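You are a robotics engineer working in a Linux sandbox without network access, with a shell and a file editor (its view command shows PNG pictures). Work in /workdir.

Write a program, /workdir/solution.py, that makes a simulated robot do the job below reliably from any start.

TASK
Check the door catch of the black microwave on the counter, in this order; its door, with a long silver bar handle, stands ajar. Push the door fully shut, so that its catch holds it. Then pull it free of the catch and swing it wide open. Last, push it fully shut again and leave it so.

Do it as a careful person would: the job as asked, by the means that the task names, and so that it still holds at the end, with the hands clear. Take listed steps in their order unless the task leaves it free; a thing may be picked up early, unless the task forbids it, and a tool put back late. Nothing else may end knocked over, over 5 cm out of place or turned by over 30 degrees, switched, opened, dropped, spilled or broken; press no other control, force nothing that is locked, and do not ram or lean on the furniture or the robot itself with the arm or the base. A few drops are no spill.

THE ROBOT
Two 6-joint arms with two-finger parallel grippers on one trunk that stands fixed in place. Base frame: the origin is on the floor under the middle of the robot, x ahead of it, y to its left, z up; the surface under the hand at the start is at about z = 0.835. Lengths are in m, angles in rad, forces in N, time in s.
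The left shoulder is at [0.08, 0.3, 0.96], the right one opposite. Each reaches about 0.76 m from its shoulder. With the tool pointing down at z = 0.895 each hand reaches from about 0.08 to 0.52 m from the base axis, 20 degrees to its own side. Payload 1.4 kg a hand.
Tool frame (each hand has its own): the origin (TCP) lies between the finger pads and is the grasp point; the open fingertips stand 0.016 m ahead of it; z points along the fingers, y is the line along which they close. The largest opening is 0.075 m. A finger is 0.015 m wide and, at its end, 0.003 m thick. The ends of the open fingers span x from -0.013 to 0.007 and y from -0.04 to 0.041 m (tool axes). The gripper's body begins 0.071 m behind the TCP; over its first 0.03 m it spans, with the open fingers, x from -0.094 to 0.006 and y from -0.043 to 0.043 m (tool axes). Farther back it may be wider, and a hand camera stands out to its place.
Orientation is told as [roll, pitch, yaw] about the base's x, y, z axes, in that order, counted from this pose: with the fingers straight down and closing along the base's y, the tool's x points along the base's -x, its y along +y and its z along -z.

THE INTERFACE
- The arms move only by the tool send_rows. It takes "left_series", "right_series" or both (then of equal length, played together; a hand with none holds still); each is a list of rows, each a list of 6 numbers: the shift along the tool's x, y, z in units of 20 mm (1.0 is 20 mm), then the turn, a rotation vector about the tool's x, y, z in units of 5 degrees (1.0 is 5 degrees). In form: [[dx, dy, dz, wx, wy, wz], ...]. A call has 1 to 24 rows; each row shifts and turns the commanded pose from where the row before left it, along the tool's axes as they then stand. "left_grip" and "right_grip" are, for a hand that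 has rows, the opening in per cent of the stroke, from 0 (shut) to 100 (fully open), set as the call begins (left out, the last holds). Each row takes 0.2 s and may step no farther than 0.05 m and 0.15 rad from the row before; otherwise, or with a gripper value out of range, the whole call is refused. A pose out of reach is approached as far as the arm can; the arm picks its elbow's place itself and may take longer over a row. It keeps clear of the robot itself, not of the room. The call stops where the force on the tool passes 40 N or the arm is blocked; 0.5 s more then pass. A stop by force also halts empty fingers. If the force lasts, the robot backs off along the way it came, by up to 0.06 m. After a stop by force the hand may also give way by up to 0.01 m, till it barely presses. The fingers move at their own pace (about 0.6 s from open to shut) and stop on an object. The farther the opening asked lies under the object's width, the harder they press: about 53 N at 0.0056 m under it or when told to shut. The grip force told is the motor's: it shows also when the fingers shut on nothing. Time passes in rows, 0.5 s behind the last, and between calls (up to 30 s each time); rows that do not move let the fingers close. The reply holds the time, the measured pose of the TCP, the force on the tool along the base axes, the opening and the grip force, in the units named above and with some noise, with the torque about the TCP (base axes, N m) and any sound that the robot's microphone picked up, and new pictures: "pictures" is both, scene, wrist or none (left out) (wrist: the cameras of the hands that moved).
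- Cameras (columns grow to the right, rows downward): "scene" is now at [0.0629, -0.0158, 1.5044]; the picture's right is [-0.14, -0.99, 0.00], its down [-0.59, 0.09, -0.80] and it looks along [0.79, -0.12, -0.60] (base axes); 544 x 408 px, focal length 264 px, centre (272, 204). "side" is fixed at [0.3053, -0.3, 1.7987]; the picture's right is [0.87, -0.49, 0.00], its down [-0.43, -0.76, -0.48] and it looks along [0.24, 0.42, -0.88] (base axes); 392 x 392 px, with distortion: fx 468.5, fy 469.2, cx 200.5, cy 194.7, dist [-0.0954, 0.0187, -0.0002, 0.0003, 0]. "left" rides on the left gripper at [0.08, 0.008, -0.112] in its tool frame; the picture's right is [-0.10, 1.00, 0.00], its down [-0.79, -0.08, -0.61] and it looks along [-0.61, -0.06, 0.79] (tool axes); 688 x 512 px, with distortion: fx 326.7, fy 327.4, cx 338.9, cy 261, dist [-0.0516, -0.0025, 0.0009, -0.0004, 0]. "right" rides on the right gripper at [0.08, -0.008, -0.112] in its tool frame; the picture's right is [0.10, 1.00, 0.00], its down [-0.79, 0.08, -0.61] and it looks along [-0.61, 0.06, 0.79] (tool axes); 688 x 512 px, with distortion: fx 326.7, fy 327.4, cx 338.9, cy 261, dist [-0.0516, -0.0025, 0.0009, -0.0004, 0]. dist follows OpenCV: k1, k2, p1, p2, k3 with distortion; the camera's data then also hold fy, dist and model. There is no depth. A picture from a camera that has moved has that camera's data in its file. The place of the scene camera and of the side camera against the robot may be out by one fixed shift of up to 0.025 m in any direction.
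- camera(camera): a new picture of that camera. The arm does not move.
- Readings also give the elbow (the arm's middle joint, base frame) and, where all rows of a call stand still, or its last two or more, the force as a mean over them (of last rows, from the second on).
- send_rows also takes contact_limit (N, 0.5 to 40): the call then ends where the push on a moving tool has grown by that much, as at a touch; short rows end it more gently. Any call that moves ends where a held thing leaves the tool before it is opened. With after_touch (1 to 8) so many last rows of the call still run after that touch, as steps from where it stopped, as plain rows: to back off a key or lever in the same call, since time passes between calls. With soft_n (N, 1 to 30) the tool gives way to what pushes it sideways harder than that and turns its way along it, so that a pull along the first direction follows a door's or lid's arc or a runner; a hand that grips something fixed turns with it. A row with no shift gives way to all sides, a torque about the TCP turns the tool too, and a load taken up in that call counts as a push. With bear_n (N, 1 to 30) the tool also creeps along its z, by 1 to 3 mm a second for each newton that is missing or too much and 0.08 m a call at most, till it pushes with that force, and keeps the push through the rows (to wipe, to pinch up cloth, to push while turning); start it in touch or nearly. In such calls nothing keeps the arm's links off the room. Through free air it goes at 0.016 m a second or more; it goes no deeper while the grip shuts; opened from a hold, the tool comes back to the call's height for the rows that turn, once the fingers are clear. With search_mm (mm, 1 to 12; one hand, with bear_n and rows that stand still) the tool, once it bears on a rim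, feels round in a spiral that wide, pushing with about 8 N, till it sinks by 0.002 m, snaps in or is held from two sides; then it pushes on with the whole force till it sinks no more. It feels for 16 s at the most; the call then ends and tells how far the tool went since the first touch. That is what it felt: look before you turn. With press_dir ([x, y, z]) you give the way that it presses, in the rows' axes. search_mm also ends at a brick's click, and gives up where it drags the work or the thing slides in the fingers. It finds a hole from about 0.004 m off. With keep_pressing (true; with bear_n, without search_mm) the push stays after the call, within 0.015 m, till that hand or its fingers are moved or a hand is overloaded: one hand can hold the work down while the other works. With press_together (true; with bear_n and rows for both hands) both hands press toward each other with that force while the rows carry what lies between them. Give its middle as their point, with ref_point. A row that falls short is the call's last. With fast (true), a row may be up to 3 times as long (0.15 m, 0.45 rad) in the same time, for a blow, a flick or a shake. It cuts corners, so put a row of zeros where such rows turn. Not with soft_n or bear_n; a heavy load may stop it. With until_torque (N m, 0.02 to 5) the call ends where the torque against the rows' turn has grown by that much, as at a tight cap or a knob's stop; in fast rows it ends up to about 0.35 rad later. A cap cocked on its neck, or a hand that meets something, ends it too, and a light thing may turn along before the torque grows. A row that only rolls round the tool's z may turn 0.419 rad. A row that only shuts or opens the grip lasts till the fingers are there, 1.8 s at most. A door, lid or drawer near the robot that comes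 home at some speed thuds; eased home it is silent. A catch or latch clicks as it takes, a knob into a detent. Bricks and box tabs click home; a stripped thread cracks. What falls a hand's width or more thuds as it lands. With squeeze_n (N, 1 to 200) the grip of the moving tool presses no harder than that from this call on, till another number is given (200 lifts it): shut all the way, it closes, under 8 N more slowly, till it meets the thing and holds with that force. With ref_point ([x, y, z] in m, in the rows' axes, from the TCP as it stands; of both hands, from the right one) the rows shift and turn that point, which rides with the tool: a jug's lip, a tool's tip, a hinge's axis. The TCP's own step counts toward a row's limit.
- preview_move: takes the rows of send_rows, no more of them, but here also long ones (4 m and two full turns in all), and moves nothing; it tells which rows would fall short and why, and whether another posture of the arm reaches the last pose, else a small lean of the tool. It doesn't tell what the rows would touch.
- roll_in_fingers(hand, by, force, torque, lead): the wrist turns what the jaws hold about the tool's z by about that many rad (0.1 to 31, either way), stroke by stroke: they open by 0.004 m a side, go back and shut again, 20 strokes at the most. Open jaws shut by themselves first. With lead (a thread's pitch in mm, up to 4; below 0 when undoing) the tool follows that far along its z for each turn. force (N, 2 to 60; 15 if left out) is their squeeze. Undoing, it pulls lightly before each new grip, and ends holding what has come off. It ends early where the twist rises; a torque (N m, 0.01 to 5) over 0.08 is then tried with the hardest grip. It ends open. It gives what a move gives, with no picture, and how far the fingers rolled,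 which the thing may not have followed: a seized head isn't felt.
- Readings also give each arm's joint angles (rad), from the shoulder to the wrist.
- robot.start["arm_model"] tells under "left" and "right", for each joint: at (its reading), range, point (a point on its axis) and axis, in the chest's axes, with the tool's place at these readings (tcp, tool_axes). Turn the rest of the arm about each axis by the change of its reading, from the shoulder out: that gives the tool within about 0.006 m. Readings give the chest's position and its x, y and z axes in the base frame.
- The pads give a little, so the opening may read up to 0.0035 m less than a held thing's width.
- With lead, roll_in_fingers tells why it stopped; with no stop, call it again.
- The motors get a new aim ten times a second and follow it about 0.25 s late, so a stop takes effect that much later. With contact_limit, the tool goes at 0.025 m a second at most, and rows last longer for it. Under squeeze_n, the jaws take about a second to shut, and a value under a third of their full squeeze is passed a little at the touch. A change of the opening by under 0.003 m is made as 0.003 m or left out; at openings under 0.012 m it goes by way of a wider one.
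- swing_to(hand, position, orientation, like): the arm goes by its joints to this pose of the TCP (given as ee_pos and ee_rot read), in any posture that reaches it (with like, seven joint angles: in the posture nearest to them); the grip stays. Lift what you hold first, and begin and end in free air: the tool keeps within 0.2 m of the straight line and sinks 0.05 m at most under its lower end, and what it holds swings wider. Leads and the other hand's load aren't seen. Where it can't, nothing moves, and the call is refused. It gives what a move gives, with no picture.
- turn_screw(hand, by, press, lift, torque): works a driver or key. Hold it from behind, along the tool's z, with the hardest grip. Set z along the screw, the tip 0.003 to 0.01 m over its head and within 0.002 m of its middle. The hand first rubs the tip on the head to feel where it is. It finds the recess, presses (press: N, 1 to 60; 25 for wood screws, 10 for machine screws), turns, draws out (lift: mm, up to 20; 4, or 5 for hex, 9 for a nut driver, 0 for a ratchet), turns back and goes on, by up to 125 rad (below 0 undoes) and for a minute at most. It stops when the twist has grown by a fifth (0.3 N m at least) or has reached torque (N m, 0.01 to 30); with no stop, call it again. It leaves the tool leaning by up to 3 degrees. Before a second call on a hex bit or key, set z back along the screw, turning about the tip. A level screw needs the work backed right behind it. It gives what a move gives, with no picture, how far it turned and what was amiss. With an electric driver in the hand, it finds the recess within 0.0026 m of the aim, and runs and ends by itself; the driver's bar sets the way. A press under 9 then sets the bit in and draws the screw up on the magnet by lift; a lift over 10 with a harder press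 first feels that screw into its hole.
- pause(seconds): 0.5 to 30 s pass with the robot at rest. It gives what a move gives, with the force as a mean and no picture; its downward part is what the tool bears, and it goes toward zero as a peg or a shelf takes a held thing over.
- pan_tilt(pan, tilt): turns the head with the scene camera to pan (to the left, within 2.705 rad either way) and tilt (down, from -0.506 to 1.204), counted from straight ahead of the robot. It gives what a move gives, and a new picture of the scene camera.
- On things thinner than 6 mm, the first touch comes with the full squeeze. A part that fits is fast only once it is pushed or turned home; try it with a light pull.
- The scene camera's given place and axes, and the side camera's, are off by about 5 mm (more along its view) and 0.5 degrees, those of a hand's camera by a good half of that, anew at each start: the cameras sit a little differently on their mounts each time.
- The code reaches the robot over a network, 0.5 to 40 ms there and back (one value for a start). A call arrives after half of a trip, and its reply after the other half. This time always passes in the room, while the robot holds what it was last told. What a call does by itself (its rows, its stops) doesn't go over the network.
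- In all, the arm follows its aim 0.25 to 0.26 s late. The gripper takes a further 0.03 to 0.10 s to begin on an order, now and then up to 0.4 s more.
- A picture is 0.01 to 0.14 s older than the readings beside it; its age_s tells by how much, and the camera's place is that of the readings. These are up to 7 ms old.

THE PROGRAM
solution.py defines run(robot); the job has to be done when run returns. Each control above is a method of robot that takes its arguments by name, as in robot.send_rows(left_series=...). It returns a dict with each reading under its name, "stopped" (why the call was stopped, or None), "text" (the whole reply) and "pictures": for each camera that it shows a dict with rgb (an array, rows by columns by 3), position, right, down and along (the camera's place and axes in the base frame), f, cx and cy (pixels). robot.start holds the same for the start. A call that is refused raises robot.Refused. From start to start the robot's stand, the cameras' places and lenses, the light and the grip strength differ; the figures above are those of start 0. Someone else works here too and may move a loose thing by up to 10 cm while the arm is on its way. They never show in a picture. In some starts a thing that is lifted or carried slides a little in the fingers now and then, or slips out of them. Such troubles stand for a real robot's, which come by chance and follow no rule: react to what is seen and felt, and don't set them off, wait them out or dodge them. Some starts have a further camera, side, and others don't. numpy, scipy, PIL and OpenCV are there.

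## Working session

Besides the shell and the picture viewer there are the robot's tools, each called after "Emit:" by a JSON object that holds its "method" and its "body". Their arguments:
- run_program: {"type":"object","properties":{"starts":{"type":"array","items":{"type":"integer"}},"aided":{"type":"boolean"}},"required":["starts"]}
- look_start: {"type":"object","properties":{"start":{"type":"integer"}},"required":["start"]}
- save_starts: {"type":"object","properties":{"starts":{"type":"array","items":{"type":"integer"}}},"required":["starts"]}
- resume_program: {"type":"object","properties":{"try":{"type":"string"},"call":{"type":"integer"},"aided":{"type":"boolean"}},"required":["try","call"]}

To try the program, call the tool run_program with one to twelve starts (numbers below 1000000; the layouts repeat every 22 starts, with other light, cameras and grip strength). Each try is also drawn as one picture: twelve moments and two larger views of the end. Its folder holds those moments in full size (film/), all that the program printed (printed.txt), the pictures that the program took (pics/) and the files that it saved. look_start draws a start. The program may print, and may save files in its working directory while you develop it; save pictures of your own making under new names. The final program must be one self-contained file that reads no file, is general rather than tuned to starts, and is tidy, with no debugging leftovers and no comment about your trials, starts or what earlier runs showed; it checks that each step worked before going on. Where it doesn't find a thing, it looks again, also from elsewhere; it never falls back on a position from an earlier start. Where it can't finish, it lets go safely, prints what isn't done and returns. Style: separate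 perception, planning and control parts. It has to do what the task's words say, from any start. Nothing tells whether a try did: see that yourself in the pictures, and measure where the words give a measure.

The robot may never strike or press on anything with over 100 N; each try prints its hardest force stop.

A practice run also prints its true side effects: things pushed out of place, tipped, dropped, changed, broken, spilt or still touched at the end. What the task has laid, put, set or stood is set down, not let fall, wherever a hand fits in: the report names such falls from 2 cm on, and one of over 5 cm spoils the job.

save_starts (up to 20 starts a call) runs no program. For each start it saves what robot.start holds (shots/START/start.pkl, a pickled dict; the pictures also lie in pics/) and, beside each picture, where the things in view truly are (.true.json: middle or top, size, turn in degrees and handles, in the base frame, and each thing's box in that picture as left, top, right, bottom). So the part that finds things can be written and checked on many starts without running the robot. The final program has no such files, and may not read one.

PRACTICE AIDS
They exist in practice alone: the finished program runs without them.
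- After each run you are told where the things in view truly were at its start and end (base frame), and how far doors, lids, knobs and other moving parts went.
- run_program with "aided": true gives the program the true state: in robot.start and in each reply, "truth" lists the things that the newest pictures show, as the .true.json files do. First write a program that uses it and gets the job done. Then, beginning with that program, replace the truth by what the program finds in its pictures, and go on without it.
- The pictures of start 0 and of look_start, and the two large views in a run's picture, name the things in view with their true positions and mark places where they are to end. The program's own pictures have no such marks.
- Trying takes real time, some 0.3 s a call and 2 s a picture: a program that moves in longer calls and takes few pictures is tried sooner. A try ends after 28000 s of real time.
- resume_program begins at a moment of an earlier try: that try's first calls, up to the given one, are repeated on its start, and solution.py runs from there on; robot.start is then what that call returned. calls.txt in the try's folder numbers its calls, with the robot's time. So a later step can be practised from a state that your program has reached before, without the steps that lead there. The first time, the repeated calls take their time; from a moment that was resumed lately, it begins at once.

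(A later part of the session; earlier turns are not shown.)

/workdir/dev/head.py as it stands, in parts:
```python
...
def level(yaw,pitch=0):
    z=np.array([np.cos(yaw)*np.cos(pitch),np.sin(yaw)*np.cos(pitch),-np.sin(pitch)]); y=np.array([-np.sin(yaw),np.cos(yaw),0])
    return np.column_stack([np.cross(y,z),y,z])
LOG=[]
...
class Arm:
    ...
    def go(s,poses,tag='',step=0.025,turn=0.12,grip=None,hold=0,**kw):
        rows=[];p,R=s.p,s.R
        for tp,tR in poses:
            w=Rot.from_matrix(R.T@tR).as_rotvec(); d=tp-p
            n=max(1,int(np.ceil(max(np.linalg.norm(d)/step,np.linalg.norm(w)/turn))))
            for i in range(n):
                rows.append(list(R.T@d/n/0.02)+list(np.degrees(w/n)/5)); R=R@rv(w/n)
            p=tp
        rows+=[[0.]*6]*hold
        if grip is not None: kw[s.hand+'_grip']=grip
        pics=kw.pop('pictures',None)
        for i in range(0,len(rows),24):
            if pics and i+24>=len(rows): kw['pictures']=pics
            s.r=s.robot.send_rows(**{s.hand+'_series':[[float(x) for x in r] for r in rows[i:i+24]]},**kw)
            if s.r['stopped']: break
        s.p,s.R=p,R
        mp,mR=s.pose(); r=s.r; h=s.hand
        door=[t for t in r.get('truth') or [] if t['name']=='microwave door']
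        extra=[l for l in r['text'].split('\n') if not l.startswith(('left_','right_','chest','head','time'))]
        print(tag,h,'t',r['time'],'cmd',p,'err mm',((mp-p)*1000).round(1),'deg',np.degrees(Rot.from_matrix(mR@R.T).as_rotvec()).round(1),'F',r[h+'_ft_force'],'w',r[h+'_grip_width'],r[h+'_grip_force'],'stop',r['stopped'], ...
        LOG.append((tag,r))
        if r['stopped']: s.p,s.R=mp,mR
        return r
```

View /workdir/pics/z.png

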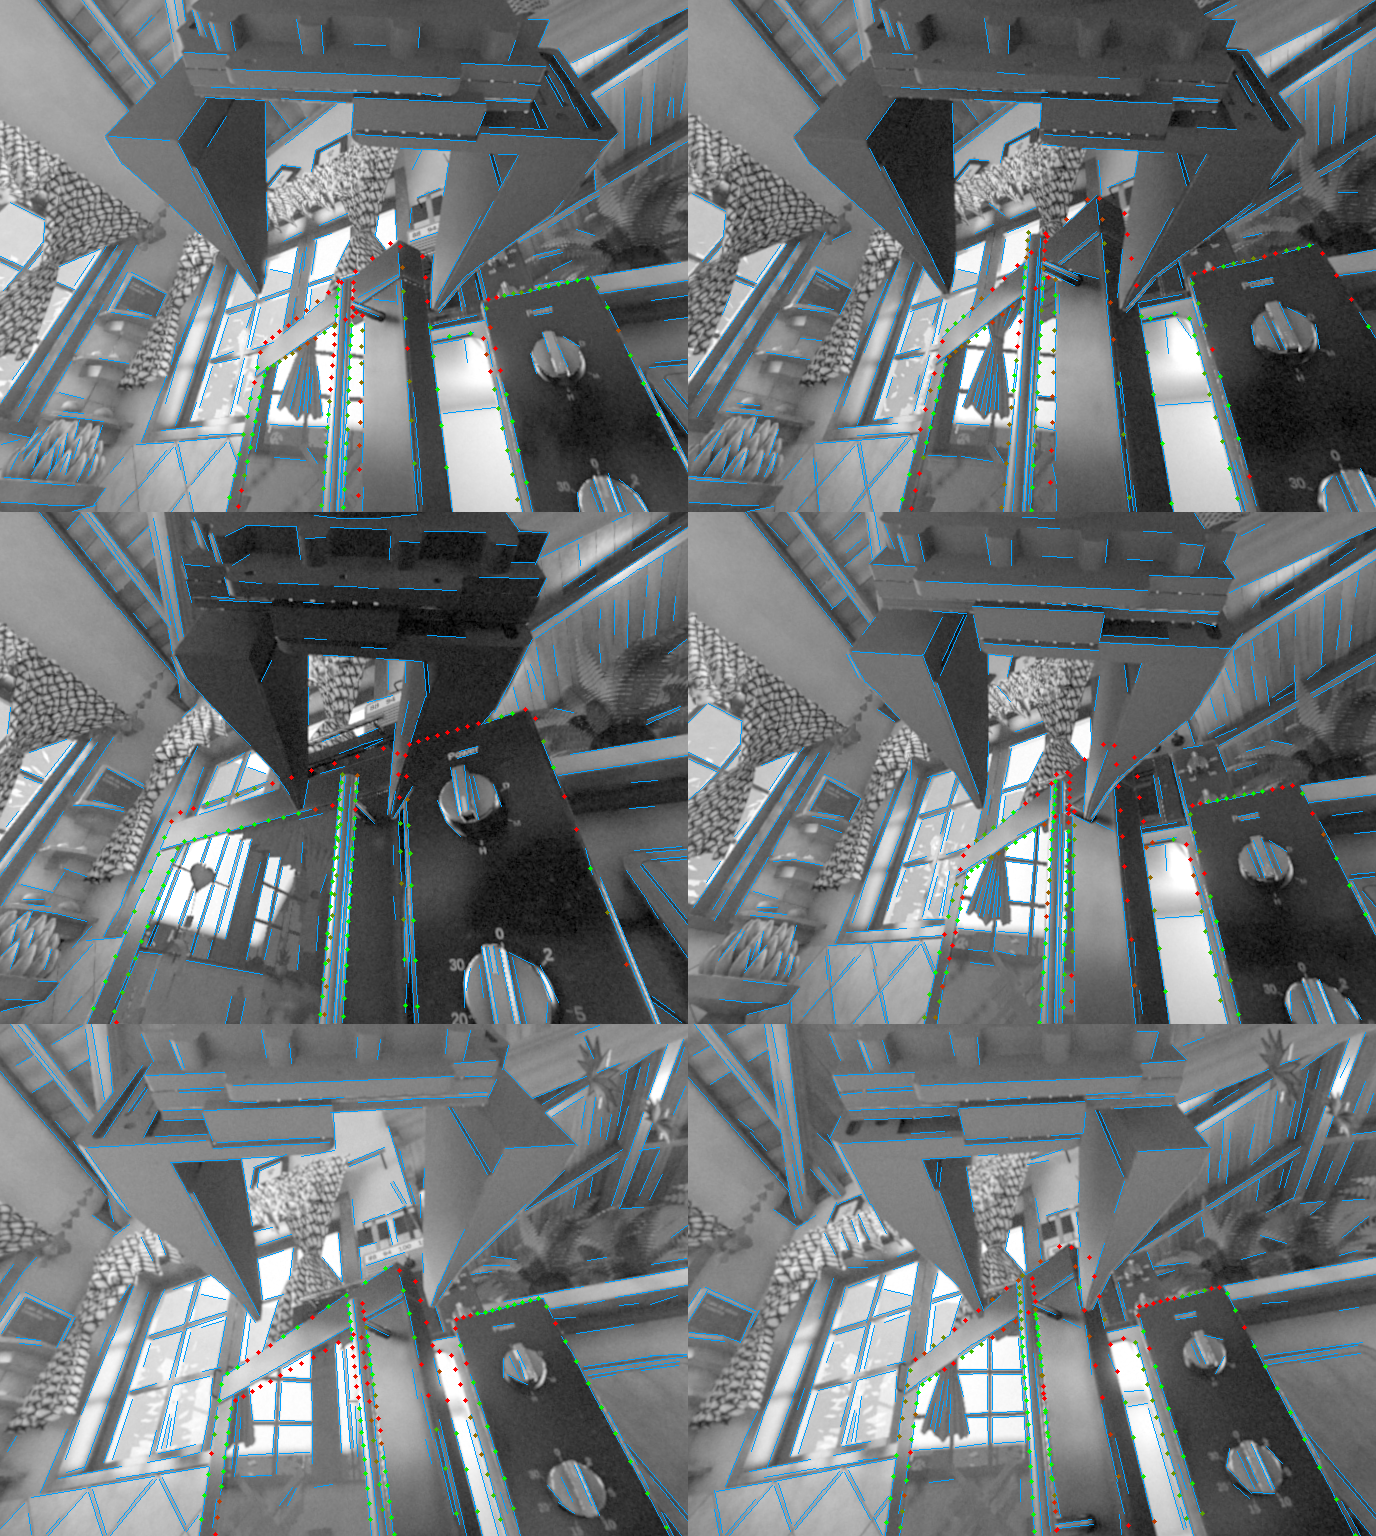

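```bash
cd /workdir; sed -i "s/if not l.startswith(('left_','right_',/if not l.startswith(('left','right',/" dev/head.py; cat dev/head.py > solution.py; cat >> solution.py <<'E'
def run(robot):
    try: job(robot)
    finally: pickle.dump(LOG,open('log.pkl','wb'))
def job(robot):
    import cv2; cv2.createLineSegmentDetector()
    LOG.append(('start',robot.start))
    d=[t for t in robot.start['truth'] if t['name']=='microwave door'][0]
    piv=np.array(d['pivot'][:2])
    def at(th,sl,back=0,z=1.005):
        a=np.radians(-141.9-th); h=np.r_[piv+0.3193*np.array([np.cos(a),np.sin(a)]),z]
        R=level(np.radians(-45-th+sl)); return h-back*R[:,2],R
    LOG.append(('aim',robot.pan_tilt(pan=float(np.arctan2(piv[1],.8)),tilt=0.65)))
    A=Arm(robot,'right'); L=Arm(robot,'left')
    home=(np.r_[A.p[:2],1.0],A.R); lhome=(np.r_[L.p[:2],1.0],L.R)
    A.go([home,at(25,58,0.11)],'pre',pictures='wrist')
    A.go([at(25,58,-0.01)],'at',step=0.012,grip=65)
    A.go([],'grip',hold=3,grip=0)
    A.go([at(th,33+th,-0.01) for th in range(24,0,-2)],'near')
    A.go([at(1.5,34,-0.01)],'rest',hold=2)
    A.go([],'open',hold=2,grip=50)
    A.go([at(2,33,0.11)],'back',step=0.015)
    A.go([],'pre',hold=2,grip=100,pictures='wrist')
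    A.go([home],'home',pictures='scene')
    A.go([at(2,33,0.11)],'via')
    A.go([at(2,33,-0.01)],'at',step=0.012,grip=50)
    A.go([],'grip',hold=3,grip=0)
    for th in range(1,-12,-1):
        r=A.go([at(th,33+th,-0.01)],'shut%d'%th,step=0.006,hold=2)
        if 'heard' in r or r['stopped']: break
    A.go([at(0,33,-0.01)],'ease',step=0.006,hold=2)
    A.go([],'open',hold=2,grip=50)
    A.go([at(0,33,0.11)],'back',step=0.015)
    A.go([home],'home',grip=100,pictures='scene')
    A.go([at(0,33,0.11)],'pre',pictures='wrist')
    A.go([at(0,33,-0.01)],'at',step=0.012,grip=50)
    A.go([],'grip',hold=3,grip=0)
    for th in [2,4,5,6,7,8,10,12,20,28]:
        A.go([at(th,33+th,-0.01)],'pull%d'%th,step=0.006,hold=2)
    A.go([],'open',hold=2,grip=60)
    A.go([at(26,59,0.11),home],'home',pictures='scene')
    th0=[t for t in A.r['truth'] if t['name']=='microwave door'][0]['now']
    L.go([lhome,at(th0,20,0.2)],'pre',pictures='wrist')
    L.go([at(th0,45,0.11)],'pre',pictures='wrist')
    L.go([at(th0,45,-0.01)],'at',step=0.012,grip=60)
    L.go([],'grip',hold=3,grip=0)
    sl=lambda th:45+(th-26)*40/70
    L.go([at(th,sl(th),-0.01) for th in range(28,97,2)],'wide',hold=2,pictures='scene')
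    L.go([at(th,sl(th),-0.01) for th in range(94,25,-2)],'swingback',hold=2)
    L.go([],'open',hold=2,grip=60)
    L.go([at(26,45,0.11)],'back')
E
```

```text
(no output)
```

Emit:
{"method": "run_program", "body": {"starts": [1,2,3,4,13,34], "aided": true}}

```text
start 1: the program ran to its end; ended at 98 s after 46 calls; force stops 0; side effects: none; picture: runs/004_start1/film.png
truly, at the start (base frame, m): microwave door middle [0.686, -0.126, 0.991], turned to 25.0 degrees (shut 0.0, open 100.0); microwave timer dial middle [0.549, -0.328, 0.943], turned to -0.0 degrees (shut 0.0, open 300.0); microwave power dial middle [0.549, -0.328, 1.051], turned to 180.0 degrees (shut 0.0, open 180.0); top tool drawer middle [0.527, -0.527, 0.592], slid to 0.0 (shut 0.0, open 0.39); sandwich press plate middle [0.276, -0.743, 0.921], turned to -0.0 degrees (shut 0.0, open 100.0)
truly, at the end (base frame, m): microwave door middle [0.684, -0.121, 0.991], turned to 26.6 degrees (shut 0.0, open 100.0); microwave power dial middle [0.549, -0.328, 1.051], turned to 180.0 degrees (shut 0.0, open 180.0); microwave timer dial middle [0.549, -0.328, 0.943], turned to -0.0 degrees (shut 0.0, open 300.0); toaster oven timer dial middle [0.68, -0.413, 1.208], turned to -0.0 degrees (shut 0.0, open 270.0)
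truly, parts that move: microwave door turns from 0 (shut) to 100 (open) degrees: 25 at the start, 0 to 93.5 on the way, 26.6 at the end; microwave timer dial turns from 0 (shut) to 300 (open) degrees: -0 at the start, -0 to -0 on the way, -0 at the end; microwave power dial turns from 0 (shut) to 180 (open) degrees: 180 at the start, 180 to 180 on the way, 180 at the end; top tool drawer slides from 0 (shut) to 390 (open) mm: 0 at the start, 0 to 0 on the way, 0 at the end; sandwich press plate turns from 0 (shut) to 100 (open) degrees: -0 at the start, -0 to -0 on the way, -0 at the end; toaster oven timer dial turns from 0 (shut) to 270 (open) degrees: -0 at the start, -0 to -0 on the way, -0 at the end; microwave turntable turns from 0 (shut) to 90 (open) degrees: 0 at the start, 0 to 0 on the way, 0 at the end; toaster oven door turns from 0 (shut) to 88 (open) degrees: -0 at the start, -0 to -0 on the way, -0 at the end
 0.0116 56.7 stop None door 2.7 []
pull6 right t 53.1 cmd [ 0.582 -0.226  1.005] err mm [ 4.9 -6.8  3.4] deg [-1.3 -0.5 -1.2] F [8.4, 1.0, 0.3] w 0.0116 57.0 stop None door 3.2 []
pull7 right t 54.2 cmd [ 0.579 -0.221  1.005] err mm [ 3.1 -5.3  3.5] deg [-1.2 -0.4 -0.9] F [7.1, 0.5, 0.6] w 0.0116 56.8 stop None door 4.7 []
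pull8 right t 55.3 cmd [ 0.577 -0.216  1.005] err mm [ 4.  -6.8  3.6] deg [-1.2 -0.4 -1.3] F [7.0, 0.7, 0.3] w 0.0116 56.9 stop None door 5.4 []
pull10 right t 56.7 cmd [ 0.571 -0.206  1.005] err mm [ 3.3 -7.5  3.6] deg [-1.5 -0.3 -1.5] F [6.8, 1.5, 1.3] w 0.0116 57.4 stop None door 7.3 []
pull12 right t 58.0 cmd [ 0.566 -0.197  1.005] err mm [ 3.6 -9.   3.8] deg [-1.5 -0.2 -1.8] F [7.5, 1.2, -0.3] w 0.0118 56.6 stop None door 9.0 []
pull20 right t 60.5 cmd [ 0.549 -0.155  1.005] err mm [  1.2 -11.8   4.3] deg [-1.6 -0.2 -2.3] F [1.4, -1.8, 1.7] w 0.0118 56.9 stop None door 16.6 []
pull28 right t 63.0 cmd [ 0.538 -0.112  1.005] err mm [ -1.4 -15.5   5. ] deg [-1.6  0.1 -3.2] F [-3.4, -3.1, 2.2] w 0.0116 56.2 stop None door 24.1 []
open right t 64.1 cmd [ 0.538 -0.112  1.005] err mm [-0.3 -4.7  2.6] deg [-0.  -0.1 -0.6] F [-2.2, -1.7, 1.2] w 0.0448 0.0 stop None door 24.1 []
home right t 68.4 cmd [ 0.302 -0.3    1.   ] err mm [-1.4 -0.9  0.9] deg [-0.2 -0.2  0.1] F [-3.8, 0.5, -3.8] w 0.0448 0.1 stop None door 24.1 []
pre left t 72.9 cmd [0.402 0.02  1.005] err mm [2.7 0.4 4.4] deg [-0.5  0.1  0.5] F [0.7, -0.7, 2.5] w 0.075 0.1 stop None door 24.1 []
pre left t 74.5 cmd [ 0.433 -0.086  1.005] err mm [-0.6  2.2  1.6] deg [-0.4 -0.1 -0.1] F [-3.6, 6.2, 2.1] w 0.075 0.0 stop None door 24.1 []
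at left t 77.2 cmd [ 0.542 -0.135  1.005] err mm [-3.3  0.4  3.6] deg [-0.4 -0.4  0.2] F [-6.8, 5.9, 0.1] w 0.045 0.1 stop None door 24.1 []
grip left t 78.5 cmd [ 0.542 -0.135  1.005] err mm [0.1 3.2 3.4] deg [ 1.8 -1.2  0.3] F [-2.8, 3.1, 0.4] w 0.012 56.6 stop None door 23.0 []
wide left t 86.9 cmd [0.679 0.208 1.005] err mm [-9.2  8.7  6.3] deg [ 0.1 -0.5 -2.5] F [-12.2, 4.0, 0.0] w 0.0116 57.0 stop None door 93.5 []
swingback left t 95.3 cmd [ 0.54  -0.125  1.005] err mm [ 1.3 10.2  3. ] deg [ 3.  -1.4  1.7] F [-5.0, 4.1, 2.5] w 0.0118 56.6 stop None door 26.6 []
open left t 96.5 cmd [ 0.54  -0.125  1.005] err mm [-0.9  5.   3.5] deg [ 0.7 -0.4  0.5] F [-4.9, 5.2, 1.6] w 0.0448 0.0 stop None door 26.6 []
back left t 98.0 cmd [ 0.432 -0.073  1.005] err mm [ 1.8 -0.7 -5.6] deg [ 1.   0.3 -0.1] F [3.3, -3.4, -1.1] w 0.0448 0.0 stop None door 26.6 []

start 2: the program ran to its end; ended at 100 s after 47 calls; force stops 0; side effects: none; picture: runs/004_start2/film.png
truly, at the start (base frame, m): microwave door middle [0.651, -0.09, 0.991], turned to 25.0 degrees (shut 0.0, open 100.0); microwave timer dial middle [0.514, -0.293, 0.943], turned to -0.0 degrees (shut 0.0, open 300.0); microwave power dial middle [0.514, -0.293, 1.051], turned to 180.0 degrees (shut 0.0, open 180.0); top tool drawer middle [0.491, -0.491, 0.592], slid to 0.0 (shut 0.0, open 0.39); sandwich press plate middle [0.241, -0.708, 0.921], turned to -0.0 degrees (shut 0.0, open 100.0); sandwich press middle [0.259, -0.725, 0.866], turned -135.0 degrees
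truly, at the end (base frame, m): microwave door middle [0.648, -0.084, 0.991], turned to 27.2 degrees (shut 0.0, open 100.0); microwave power dial middle [0.514, -0.293, 1.051], turned to 180.0 degrees (shut 0.0, open 180.0); microwave timer dial middle [0.514, -0.293, 0.943], turned to -0.0 degrees (shut 0.0, open 300.0); toaster oven timer dial middle [0.644, -0.378, 1.208], turned to -0.0 degrees (shut 0.0, open 270.0); sandwich press plate middle [0.241, -0.708, 0.921], turned to -0.0 degrees (shut 0.0, open 100.0)
truly, parts that move: microwave door turns from 0 (shut) to 100 (open) degrees: 25 at the start, -0 to 93.8 on the way, 27.2 at the end; microwave timer dial turns from 0 (shut) to 300 (open) degrees: -0 at the start, -0 to -0 on the way, -0 at the end; microwave power dial turns from 0 (shut) to 180 (open) degrees: 180 at the start, 180 to 180 on the way, 180 at the end; top tool drawer slides from 0 (shut) to 390 (open) mm: 0 at the start, 0 to 0 on the way, 0 at the end; sandwich press plate turns from 0 (shut) to 100 (open) degrees: -0 at the start, -0 to -0 on the way, -0 at the end; toaster oven timer dial turns from 0 (shut) to 270 (open) degrees: -0 at the start, -0 to -0 on the way, -0 at the end; microwave turntable turns from 0 (shut) to 90 (open) degrees: 0 at the start, 0 to 0 on the way, 0 at the end; toaster oven door turns from 0 (shut) to 88 (open) degrees: -0 at the start, -0 to -0 on the way, -0 at the end
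1.9 stop None door 3.0 []
pull6 right t 54.3 cmd [ 0.547 -0.19   1.005] err mm [ 3.9 -8.5  2.7] deg [-1.4 -0.1 -1.6] F [6.7, 1.6, 1.4] w 0.0097 52.3 stop None door 3.4 []
pull7 right t 55.4 cmd [ 0.544 -0.185  1.005] err mm [ 3.2 -8.   2.6] deg [-1.3 -0.1 -1.8] F [5.9, 1.2, -0.2] w 0.0097 51.8 stop None door 4.6 []
pull8 right t 56.5 cmd [ 0.542 -0.18   1.005] err mm [ 3.8 -9.2  2.7] deg [-1.3 -0.1 -2. ] F [6.5, 0.4, 0.6] w 0.0097 51.6 stop None door 5.4 []
pull10 right t 57.8 cmd [ 0.536 -0.17   1.005] err mm [ 3.5 -9.8  2.7] deg [-1.3 -0.  -2.2] F [5.8, 1.1, 0.7] w 0.0097 51.9 stop None door 7.3 []
pull12 right t 59.1 cmd [ 0.531 -0.161  1.005] err mm [  3.2 -10.2   2.4] deg [-1.2  0.  -2.3] F [5.5, 0.5, 0.4] w 0.0097 52.5 stop None door 9.2 []
pull20 right t 61.7 cmd [ 0.514 -0.119  1.005] err mm [ 0.5 -8.5  2.2] deg [-0.9  0.1 -1.1] F [0.4, -1.6, 0.2] w 0.0097 52.2 stop None door 17.8 []
pull28 right t 64.2 cmd [ 0.503 -0.076  1.005] err mm [ -0.  -17.3   1.7] deg [-0.7  0.1 -3.5] F [-2.6, -4.3, -0.3] w 0.0097 51.9 stop None door 24.3 []
open right t 65.7 cmd [ 0.503 -0.076  1.005] err mm [ -0.  -18.4   1.7] deg [-0.7  0.1 -3.8] F [-0.1, -0.4, 0.8] w 0.0446 0.0 stop None door 23.8 []
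home right t 70.0 cmd [ 0.306 -0.301  1.   ] err mm [-14.3  11.8   2.2] deg [-1.  -0.1 -3.9] F [-0.8, 0.8, -0.6] w 0.0446 0.1 stop None door 25.5 []
pre left t 74.8 cmd [0.369 0.067 1.005] err mm [1.4 1.5 2.2] deg [0.2 0.3 0.4] F [0.0, 0.2, 3.5] w 0.0751 0.0 stop None door 25.5 []
pre left t 76.3 cmd [ 0.397 -0.04   1.005] err mm [-1.2  2.5 -1. ] deg [ 0.1  0.3 -0.1] F [-3.4, 4.4, 2.7] w 0.0751 0.1 stop None door 25.5 []
at left t 79.0 cmd [ 0.505 -0.092  1.005] err mm [-2.9  0.2  2.9] deg [-0.3 -0.1  0. ] F [-2.9, 1.8, 0.1] w 0.0451 0.1 stop None door 25.5 []
grip left t 80.5 cmd [ 0.505 -0.092  1.005] err mm [-0.8  2.8  1.5] deg [ 1.  -0.6  0.3] F [-4.1, 2.4, -0.1] w 0.0116 51.5 stop None door 25.1 []
wide left t 89.0 cmd [0.644 0.244 1.005] err mm [-7.9 -2.4  1.8] deg [ 0.5 -0.4 -2.6] F [-8.2, -0.1, 0.4] w 0.0113 52.1 stop None door 93.8 []
swingback left t 97.4 cmd [ 0.505 -0.089  1.005] err mm [-0.1  8.   1.3] deg [ 1.3 -0.6  1.5] F [-4.7, 3.8, 1.0] w 0.0111 51.8 stop None door 27.2 []
open left t 98.9 cmd [ 0.505 -0.089  1.005] err mm [0.1 8.6 1.6] deg [ 1.4 -0.7  1.6] F [-0.3, 0.7, 0.1] w 0.0451 0.0 stop None door 27.2 []
back left t 100.5 cmd [ 0.397 -0.037  1.005] err mm [ 2.6 -1.5 -3.6] deg [ 0.5  0.3 -0.2] F [4.4, -3.5, -1.3] w 0.0451 0.0 stop None door 27.2 []

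start 3: the program ran to its end; ended at 100 s after 46 calls; force stops 0; side effects: none; picture: runs/004_start3/film.png
truly, at the start (base frame, m): microwave door middle [0.686, -0.055, 0.991], turned to 25.0 degrees (shut 0.0, open 100.0); microwave timer dial middle [0.549, -0.257, 0.943], turned to -0.0 degrees (shut 0.0, open 300.0); microwave power dial middle [0.549, -0.257, 1.051], turned to 180.0 degrees (shut 0.0, open 180.0); sandwich press plate middle [0.276, -0.672, 0.921], turned to -0.0 degrees (shut 0.0, open 100.0); sandwich press middle [0.294, -0.69, 0.866], turned -135.0 degrees; top tool drawer middle [0.527, -0.456, 0.592], slid to 0.0 (shut 0.0, open 0.39)
truly, at the end (base frame, m): microwave door middle [0.684, -0.049, 0.991], turned to 27.1 degrees (shut 0.0, open 100.0); microwave timer dial middle [0.549, -0.257, 0.943], turned to -0.0 degrees (shut 0.0, open 300.0); microwave power dial middle [0.549, -0.257, 1.051], turned to 180.0 degrees (shut 0.0, open 180.0); sandwich press plate middle [0.276, -0.672, 0.921], turned to -0.0 degrees (shut 0.0, open 100.0); sandwich press middle [0.294, -0.69, 0.866], turned -135.0 degrees
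truly, parts that move: microwave door turns from 0 (shut) to 100 (open) degrees: 25 at the start, -0 to 93.5 on the way, 27.1 at the end; microwave timer dial turns from 0 (shut) to 300 (open) degrees: -0 at the start, -0 to -0 on the way, -0 at the end; microwave power dial turns from 0 (shut) to 180 (open) degrees: 180 at the start, 180 to 180 on the way, 180 at the end; sandwich press plate turns from 0 (shut) to 100 (open) degrees: -0 at the start, -0 to -0 on the way, -0 at the end; top tool drawer slides from 0 (shut) to 390 (open) mm: 0 at the start, 0 to 0 on the way, 0 at the end; toaster oven timer dial turns from 0 (shut) to 270 (open) degrees: -0 at the start, -0 to -0 on the way, -0 at the end; microwave turntable turns from 0 (shut) to 90 (open) degrees: 0 at the start, 0 to 0 on the way, 0 at the end; toaster oven door turns from 0 (shut) to 88 (open) degrees: -0 at the start, -0 to -0 on the way, -0 at the end
0108 54.3 stop None door 2.8 []
pull6 right t 53.6 cmd [ 0.582 -0.155  1.005] err mm [ 4.4 -7.9  3.7] deg [ 0.6 -0.4 -1.3] F [6.6, 1.1, -0.9] w 0.0108 53.9 stop None door 3.2 []
pull7 right t 54.7 cmd [ 0.579 -0.15   1.005] err mm [ 3.9 -7.4  3.8] deg [ 0.6 -0.4 -1.7] F [6.0, 1.1, -0.4] w 0.0108 54.1 stop None door 4.3 []
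pull8 right t 55.8 cmd [ 0.577 -0.145  1.005] err mm [ 3.6 -7.3  3.8] deg [ 0.5 -0.4 -1.9] F [5.0, 0.3, 0.5] w 0.0108 54.2 stop None door 5.4 []
pull10 right t 57.1 cmd [ 0.571 -0.135  1.005] err mm [ 3.4 -8.   3.8] deg [ 0.6 -0.5 -2.2] F [4.5, 1.1, 0.1] w 0.0108 54.0 stop None door 7.3 []
pull12 right t 58.5 cmd [ 0.566 -0.126  1.005] err mm [ 2.7 -8.1  3.8] deg [ 0.6 -0.5 -2.2] F [4.3, 0.2, 2.6] w 0.0108 53.4 stop None door 9.3 []
pull20 right t 61.0 cmd [ 0.549 -0.084  1.005] err mm [ 0.6 -8.2  3.9] deg [ 0.6 -0.5 -1.2] F [-2.2, -3.7, 0.4] w 0.0106 54.2 stop None door 17.6 []
pull28 right t 63.5 cmd [ 0.538 -0.041  1.005] err mm [ -0.3 -15.5   4.2] deg [ 0.6 -0.5 -3.5] F [-4.2, -4.1, 0.9] w 0.0106 54.2 stop None door 24.3 []
open right t 64.8 cmd [ 0.538 -0.041  1.005] err mm [  0.1 -17.1   4.2] deg [ 0.7 -0.4 -3.8] F [0.8, 0.0, -0.2] w 0.0446 0.0 stop None door 24.3 []
home right t 69.1 cmd [ 0.305 -0.302  1.   ] err mm [-18.8  15.1  -5.3] deg [ 0.5 -0.7 -3.6] F [-3.9, 0.6, -3.0] w 0.0446 0.1 stop None door 24.3 []
pre left t 73.6 cmd [0.402 0.092 1.005] err mm [2.3 0.7 2.8] deg [ 0.  -0.4  0.5] F [2.2, 0.8, 2.2] w 0.075 0.1 stop None door 24.3 []
pre left t 75.2 cmd [ 0.433 -0.014  1.005] err mm [-1.9  1.   1.6] deg [-0.2 -0.  -0.2] F [-0.4, 1.3, 1.8] w 0.075 0.1 stop None door 24.3 []
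at left t 77.9 cmd [ 0.542 -0.063  1.005] err mm [-2.5  1.2  4.1] deg [-0.4 -0.4  0.1] F [-4.5, 2.8, 0.3] w 0.045 0.1 stop None door 24.3 []
grip left t 79.2 cmd [ 0.542 -0.063  1.005] err mm [-1.4  1.3  4.7] deg [-0.6 -0.1  0.5] F [-4.6, 3.0, -1.1] w 0.0115 54.1 stop None door 24.1 []
wide left t 87.7 cmd [0.679 0.279 1.005] err mm [-8.8 -3.2  4.7] deg [-0.7  0.9 -2.4] F [-9.5, -2.2, 1.1] w 0.0112 53.6 stop None door 93.5 []
swingback left t 96.1 cmd [ 0.54  -0.054  1.005] err mm [0.6 5.2 4.3] deg [-0.9 -0.2  1.2] F [-4.4, 4.0, 1.0] w 0.0109 54.1 stop None door 27.1 []
open left t 98.1 cmd [ 0.54  -0.054  1.005] err mm [1.4 6.9 4.8] deg [-1.  -0.2  1.5] F [-0.1, 0.2, -0.8] w 0.0449 0.0 stop None door 27.1 []
back left t 99.6 cmd [ 0.432 -0.002  1.005] err mm [ 1.4 -2.3 -3.8] deg [ 0.2  0.5 -0.2] F [4.9, -3.8, -1.7] w 0.0449 0.0 stop None door 27.1 []

start 4: the program ran to its end; ended at 100 s after 47 calls; force stops 0; side effects: none; picture: runs/004_start4/film.png
truly, at the start (base frame, m): microwave door middle [0.686, -0.126, 0.991], turned to 25.0 degrees (shut 0.0, open 100.0); microwave timer dial middle [0.549, -0.328, 0.943], turned to -0.0 degrees (shut 0.0, open 300.0); microwave power dial middle [0.549, -0.328, 1.051], turned to 180.0 degrees (shut 0.0, open 180.0); top tool drawer middle [0.527, -0.527, 0.592], slid to 0.0 (shut 0.0, open 0.39)
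truly, at the end (base frame, m): microwave door middle [0.686, -0.126, 0.991], turned to 25.0 degrees (shut 0.0, open 100.0); microwave power dial middle [0.549, -0.328, 1.051], turned to 180.0 degrees (shut 0.0, open 180.0); microwave timer dial middle [0.549, -0.328, 0.943], turned to -0.0 degrees (shut 0.0, open 300.0); toaster oven timer dial middle [0.68, -0.413, 1.208], turned to -0.0 degrees (shut 0.0, open 270.0)
truly, parts that move: microwave door turns from 0 (shut) to 100 (open) degrees: 25 at the start, 0 to 95.5 on the way, 25 at the end; microwave timer dial turns from 0 (shut) to 300 (open) degrees: -0 at the start, -0 to -0 on the way, -0 at the end; microwave power dial turns from 0 (shut) to 180 (open) degrees: 180 at the start, 180 to 180 on the way, 180 at the end; top tool drawer slides from 0 (shut) to 390 (open) mm: 0 at the start, 0 to 0 on the way, 0 at the end; toaster oven timer dial turns from 0 (shut) to 270 (open) degrees: -0 at the start, -0 to -0 on the way, -0 at the end; microwave turntable turns from 0 (shut) to 90 (open) degrees: 0 at the start, 0 to 0 on the way, 0 at the end; toaster oven door turns from 0 (shut) to 88 (open) degrees: -0 at the start, -0 to -0 on the way, -0 at the end; toaster oven temperature dial turns from 0 (shut) to 270 (open) degrees: 0 at the start, 0 to 0 on the way, 0 at the end
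 54.8 stop None door 2.9 []
pull6 right t 54.6 cmd [ 0.582 -0.226  1.005] err mm [ 4.9 -5.9  2.7] deg [ 1.1 -0.8 -1.7] F [7.5, 0.4, 0.9] w 0.0112 54.5 stop None door 3.6 []
pull7 right t 55.7 cmd [ 0.579 -0.221  1.005] err mm [ 4.6 -6.2  2.8] deg [ 1.2 -0.9 -1.9] F [7.8, 0.6, 0.1] w 0.0112 55.1 stop None door 4.6 []
pull8 right t 56.9 cmd [ 0.577 -0.216  1.005] err mm [ 4.5 -6.4  2.9] deg [ 1.2 -0.9 -1.8] F [6.9, 0.7, 0.8] w 0.0112 55.0 stop None door 5.6 []
pull10 right t 58.2 cmd [ 0.571 -0.206  1.005] err mm [ 4.7 -7.3  2.8] deg [ 1.2 -1.  -2. ] F [8.0, 1.2, -0.3] w 0.0112 54.5 stop None door 7.5 []
pull12 right t 59.5 cmd [ 0.566 -0.197  1.005] err mm [ 4.8 -8.4  3. ] deg [ 1.2 -1.  -2.3] F [6.5, 2.2, -0.3] w 0.0112 55.3 stop None door 9.3 []
pull20 right t 62.0 cmd [ 0.549 -0.155  1.005] err mm [ 2.8 -9.7  3.2] deg [ 1.2 -0.9 -2.1] F [3.8, -0.5, 0.0] w 0.0109 55.1 stop None door 17.3 []
pull28 right t 64.5 cmd [ 0.538 -0.112  1.005] err mm [  1.9 -16.5   3.4] deg [ 1.2 -0.7 -3.5] F [-1.5, -4.5, -0.6] w 0.0109 54.8 stop None door 24.1 []
open right t 65.7 cmd [ 0.538 -0.112  1.005] err mm [ 0.1 -4.8  2.3] deg [ 0.3 -0.3 -0.9] F [-2.9, -1.6, 0.4] w 0.0448 0.1 stop None door 24.1 []
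home right t 70.0 cmd [ 0.306 -0.297  1.   ] err mm [-2.9 -1.1 -1.8] deg [-0.5 -0.1 -0.2] F [-1.0, 1.2, -0.3] w 0.0448 0.0 stop None door 24.1 []
pre left t 74.5 cmd [0.402 0.02  1.005] err mm [2.6 3.2 6. ] deg [-0.5 -0.2  0.7] F [0.5, 0.5, 3.6] w 0.075 0.0 stop None door 24.1 []
pre left t 76.2 cmd [ 0.433 -0.086  1.005] err mm [-1.4  3.3  2.4] deg [-0.5 -0.2 -0.1] F [-2.6, 4.6, -0.7] w 0.075 0.1 stop None door 24.1 []
at left t 78.9 cmd [ 0.542 -0.135  1.005] err mm [-3.2  1.6  3.7] deg [-0.3 -0.5  0.1] F [-7.3, 6.5, 1.3] w 0.0451 0.2 stop None door 24.1 []
grip left t 80.4 cmd [ 0.542 -0.135  1.005] err mm [-4.2 -2.   4.5] deg [-2.9  0.7 -0.1] F [-3.6, 2.0, -0.1] w 0.0098 54.4 stop None door 24.3 []
wide left t 88.9 cmd [0.679 0.208 1.005] err mm [-8.2 -5.1 -3.9] deg [ 1.  -1.3 -3.5] F [-13.3, 0.3, 0.5] w 0.0095 54.8 stop None door 95.5 []
swingback left t 97.3 cmd [ 0.54  -0.125  1.005] err mm [-1.2  2.7  3.9] deg [-2.8  0.9  1.1] F [-7.3, 5.0, -0.5] w 0.0092 54.9 stop None door 27.5 []
open left t 98.5 cmd [ 0.54  -0.125  1.005] err mm [-0.9  2.6  2.3] deg [-0.5  0.1  0.3] F [-3.4, 3.6, 0.2] w 0.0451 0.1 stop None door 25.0 []
back left t 100.0 cmd [ 0.432 -0.073  1.005] err mm [ 3.  -2.  -5.7] deg [ 0.4  0.8 -0.2] F [4.6, -6.2, -2.3] w 0.0451 0.0 stop None door 25.0 []

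start 13: the program ran to its end; ended at 100 s after 47 calls; force stops 0; side effects: none; picture: runs/004_start13/film.png
truly, at the start (base frame, m): microwave door middle [0.651, -0.09, 0.991], turned to 25.0 degrees (shut 0.0, open 100.0); microwave timer dial middle [0.514, -0.293, 0.943], turned to -0.0 degrees (shut 0.0, open 300.0); microwave power dial middle [0.514, -0.293, 1.051], turned to 180.0 degrees (shut 0.0, open 180.0); top tool drawer middle [0.491, -0.491, 0.592], slid to 0.0 (shut 0.0, open 0.39)
truly, at the end (base frame, m): microwave door middle [0.651, -0.09, 0.991], turned to 25.3 degrees (shut 0.0, open 100.0); microwave timer dial middle [0.514, -0.293, 0.943], turned to -0.0 degrees (shut 0.0, open 300.0); microwave power dial middle [0.514, -0.293, 1.051], turned to 180.0 degrees (shut 0.0, open 180.0); toaster oven timer dial middle [0.644, -0.378, 1.208], turned to -0.0 degrees (shut 0.0, open 270.0); sandwich press plate middle [0.241, -0.708, 0.921], turned to -0.0 degrees (shut 0.0, open 100.0); sandwich press middle [0.259, -0.725, 0.866], turned -135.0 degrees
truly, parts that move: microwave door turns from 0 (shut) to 100 (open) degrees: 25 at the start, -0 to 94.8 on the way, 25.3 at the end; microwave timer dial turns from 0 (shut) to 300 (open) degrees: -0 at the start, -0 to -0 on the way, -0 at the end; microwave power dial turns from 0 (shut) to 180 (open) degrees: 180 at the start, 180 to 180 on the way, 180 at the end; top tool drawer slides from 0 (shut) to 390 (open) mm: 0 at the start, 0 to 0 on the way, 0 at the end; toaster oven timer dial turns from 0 (shut) to 270 (open) degrees: -0 at the start, -0 to -0 on the way, -0 at the end; microwave turntable turns from 0 (shut) to 90 (open) degrees: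 0 at the start, 0 to 0 on the way, 0 at the end; toaster oven door turns from 0 (shut) to 88 (open) degrees: -0 at the start, -0 to -0 on the way, -0 at the end; toaster oven temperature dial turns from 0 (shut) to 270 (open) degrees: 0 at the start, 0 to 0 on the way, 0 at the end
53.8 stop None door 3.0 []
pull6 right t 54.6 cmd [ 0.547 -0.19   1.005] err mm [ 4.3 -9.9  1.8] deg [ 3.3 -1.6 -2.3] F [6.1, 0.2, -0.8] w 0.01 54.6 stop None door 3.4 []
pull7 right t 55.7 cmd [ 0.544 -0.185  1.005] err mm [ 3.5 -9.6  2. ] deg [ 3.4 -1.6 -2.3] F [3.7, 0.4, -1.0] w 0.01 54.4 stop None door 4.6 []
pull8 right t 56.8 cmd [ 0.542 -0.18   1.005] err mm [  3.5 -10.2   1.9] deg [ 3.4 -1.6 -2.6] F [6.9, 1.0, 0.3] w 0.01 54.1 stop None door 5.5 []
pull10 right t 58.1 cmd [ 0.536 -0.17   1.005] err mm [  3.1 -10.4   1.7] deg [ 3.5 -1.6 -2.6] F [4.9, 0.3, -0.9] w 0.01 54.4 stop None door 7.5 []
pull12 right t 59.5 cmd [ 0.531 -0.161  1.005] err mm [  3.2 -11.1   1.6] deg [ 3.6 -1.5 -2.7] F [3.6, -0.7, -0.7] w 0.01 53.7 stop None door 9.4 []
pull20 right t 62.0 cmd [ 0.514 -0.119  1.005] err mm [-0.4 -6.6  1.6] deg [ 4.  -1.4 -1. ] F [0.4, -1.9, -0.5] w 0.0099 53.7 stop None door 18.5 []
pull28 right t 64.5 cmd [ 0.503 -0.076  1.005] err mm [  0.5 -16.    1.8] deg [ 4.2 -1.4 -3.5] F [-1.5, -5.2, -1.0] w 0.0097 53.9 stop None door 24.8 []
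open right t 65.6 cmd [ 0.503 -0.076  1.005] err mm [-0.2 -5.2  4.2] deg [ 3.1 -1.3 -1.1] F [-2.2, -3.0, -0.6] w 0.0449 0.1 stop None door 24.8 []
home right t 69.9 cmd [ 0.307 -0.3    1.   ] err mm [-0.4  0.3 -9.6] deg [ 2.7 -1.2 -0.2] F [-5.1, 1.3, -3.3] w 0.0449 0.0 stop None door 24.8 []
pre left t 74.5 cmd [0.368 0.061 1.005] err mm [2.1 1.2 1.5] deg [-0.1 -0.1  0.2] F [-0.3, 0.9, 0.0] w 0.075 0.0 stop None door 24.8 []
pre left t 76.0 cmd [ 0.397 -0.045  1.005] err mm [0.4 1.9 0. ] deg [-0.5 -0.1 -0. ] F [-2.5, 6.0, 0.1] w 0.075 0.1 stop None door 24.8 []
at left t 78.5 cmd [ 0.506 -0.096  1.005] err mm [-1.8 -1.   3.7] deg [-0.5 -0.5  0.1] F [-4.8, 5.2, 0.7] w 0.045 0.0 stop None door 24.8 []
grip left t 80.0 cmd [ 0.506 -0.096  1.005] err mm [-2.7 -2.4  3. ] deg [-0.8 -0.1 -0.3] F [-2.7, 3.6, -0.5] w 0.0099 53.9 stop None door 24.9 []
wide left t 88.5 cmd [0.644 0.244 1.005] err mm [-7.2 -8.4 -2.9] deg [ 1.3 -2.1 -3.2] F [-7.2, -1.4, -0.7] w 0.0097 54.0 stop None door 94.8 []
swingback left t 96.9 cmd [ 0.505 -0.089  1.005] err mm [-0.9  4.3  2.7] deg [-0.6  0.2  0.6] F [-5.5, 4.0, 0.9] w 0.0095 53.4 stop None door 27.8 []
open left t 98.9 cmd [ 0.505 -0.089  1.005] err mm [-0.6  5.2  3.2] deg [-0.5  0.2  1.1] F [-0.3, -0.1, 0.3] w 0.0454 0.0 stop None door 25.3 []
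back left t 100.4 cmd [ 0.397 -0.037  1.005] err mm [ 4.5 -1.  -4.5] deg [ 0.3  0.7 -0. ] F [5.2, -5.1, -2.6] w 0.0454 0.1 stop None door 25.3 []

start 34: the program ran to its end; ended at 101 s after 47 calls; force stops 0; side effects: none; picture: runs/004_start34/film.png
truly, at the start (base frame, m): microwave door middle [0.686, -0.126, 0.991], turned to 25.0 degrees (shut 0.0, open 100.0); microwave timer dial middle [0.549, -0.328, 0.943], turned to -0.0 degrees (shut 0.0, open 300.0); microwave power dial middle [0.549, -0.328, 1.051], turned to 180.0 degrees (shut 0.0, open 180.0); top tool drawer middle [0.527, -0.527, 0.592], slid to 0.0 (shut 0.0, open 0.39)
truly, at the end (base frame, m): microwave door middle [0.685, -0.124, 0.991], turned to 25.6 degrees (shut 0.0, open 100.0); microwave power dial middle [0.549, -0.328, 1.051], turned to 180.0 degrees (shut 0.0, open 180.0); microwave timer dial middle [0.549, -0.328, 0.943], turned to -0.0 degrees (shut 0.0, open 300.0); toaster oven timer dial middle [0.68, -0.413, 1.208], turned to -0.0 degrees (shut 0.0, open 270.0)
truly, parts that move: microwave door turns from 0 (shut) to 100 (open) degrees: 25 at the start, 0 to 95.9 on the way, 25.6 at the end; microwave timer dial turns from 0 (shut) to 300 (open) degrees: -0 at the start, -0 to -0 on the way, -0 at the end; microwave power dial turns from 0 (shut) to 180 (open) degrees: 180 at the start, 180 to 180 on the way, 180 at the end; top tool drawer slides from 0 (shut) to 390 (open) mm: 0 at the start, 0 to 0 on the way, 0 at the end; sandwich press plate turns from 0 (shut) to 100 (open) degrees: -0 at the start, -0 to -0 on the way, -0 at the end; toaster oven timer dial turns from 0 (shut) to 270 (open) degrees: -0 at the start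, -0 to -0 on the way, -0 at the end; microwave turntable turns from 0 (shut) to 90 (open) degrees: 0 at the start, 0 to 0 on the way, 0 at the end; toaster oven door turns from 0 (shut) to 88 (open) degrees: -0 at the start, -0 to -0 on the way, -0 at the end
.7] w 0.0112 56.2 stop None door 1.0 []
pull6 right t 55.7 cmd [ 0.582 -0.226  1.005] err mm [ 2.  -5.9  2.9] deg [-2.4 -0.1 -1.1] F [4.3, 0.8, 1.1] w 0.0112 55.9 stop None door 4.1 []
pull7 right t 56.8 cmd [ 0.579 -0.221  1.005] err mm [ 2.9 -7.7  2.8] deg [-2.4 -0.1 -1.4] F [6.5, 1.1, 0.6] w 0.0112 56.6 stop None door 4.7 []
pull8 right t 58.0 cmd [ 0.577 -0.216  1.005] err mm [ 2.9 -8.   3.1] deg [-2.4 -0.1 -1.6] F [6.9, 1.2, 1.4] w 0.0112 56.2 stop None door 5.7 []
pull10 right t 59.3 cmd [ 0.571 -0.206  1.005] err mm [ 2.9 -9.1  3.1] deg [-2.4 -0.1 -1.8] F [6.7, 2.1, 0.9] w 0.0112 56.6 stop None door 7.5 []
pull12 right t 60.6 cmd [ 0.566 -0.197  1.005] err mm [ 2.4 -9.2  2.9] deg [-2.4 -0.  -1.8] F [5.7, 1.0, 0.9] w 0.0112 56.4 stop None door 9.5 []
pull20 right t 63.1 cmd [ 0.549 -0.155  1.005] err mm [ 0.7 -8.9  3.1] deg [-2.4  0.1 -1.4] F [1.3, -1.1, 1.6] w 0.0112 56.0 stop None door 17.8 []
pull28 right t 65.6 cmd [ 0.538 -0.112  1.005] err mm [  0.3 -15.4   3.5] deg [-2.4  0.4 -2.5] F [0.0, -4.1, 2.1] w 0.0112 55.9 stop None door 24.7 []
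open right t 66.7 cmd [ 0.538 -0.112  1.005] err mm [-1.8 -3.1  3. ] deg [ 0.   0.  -0.5] F [-2.8, -2.6, 0.8] w 0.045 0.0 stop None door 24.7 []
home right t 71.0 cmd [ 0.306 -0.302  1.   ] err mm [-2.3  0.1  0.2] deg [-0.1 -0.2  0.1] F [-4.4, 1.2, -3.7] w 0.045 0.0 stop None door 24.7 []
pre left t 75.5 cmd [0.403 0.025 1.005] err mm [1.4 1.1 4.8] deg [-0.3 -0.3  0.6] F [0.3, 0.6, 3.4] w 0.0749 0.1 stop None door 24.7 []
pre left t 77.1 cmd [ 0.432 -0.082  1.005] err mm [-0.7  1.7  2. ] deg [-0.5  0.  -0.1] F [-3.4, 7.3, 0.4] w 0.0749 0.0 stop None door 24.7 []
at left t 79.8 cmd [ 0.541 -0.132  1.005] err mm [-2.1  1.   3.8] deg [-0.7 -0.4 -0.1] F [-5.2, 4.7, 0.0] w 0.045 0.1 stop None door 24.7 []
grip left t 81.1 cmd [ 0.541 -0.132  1.005] err mm [-1.7  1.2  4.3] deg [-0.6 -0.4  0.2] F [-4.3, 4.5, -0.9] w 0.0108 56.3 stop None door 24.7 []
wide left t 89.6 cmd [0.679 0.208 1.005] err mm [-6.7  1.3 -0.7] deg [ 1.3 -2.2 -2.3] F [-9.5, 1.8, 0.0] w 0.0104 56.3 stop None door 95.9 []
swingback left t 98.0 cmd [ 0.54  -0.125  1.005] err mm [0.2 6.  4.1] deg [-0.3 -0.2  1.4] F [-5.3, 4.0, -0.4] w 0.0101 55.8 stop None door 27.5 []
open left t 99.2 cmd [ 0.54  -0.125  1.005] err mm [-0.6  3.5  3.8] deg [-0.2 -0.3  0.5] F [-3.4, 4.1, 0.6] w 0.045 0.0 stop None door 25.6 []
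back left t 100.7 cmd [ 0.432 -0.073  1.005] err mm [ 2.8 -0.7 -6.9] deg [ 0.7  0.6 -0. ] F [4.4, -3.9, -0.5] w 0.045 0.1 stop None door 25.6 []
```

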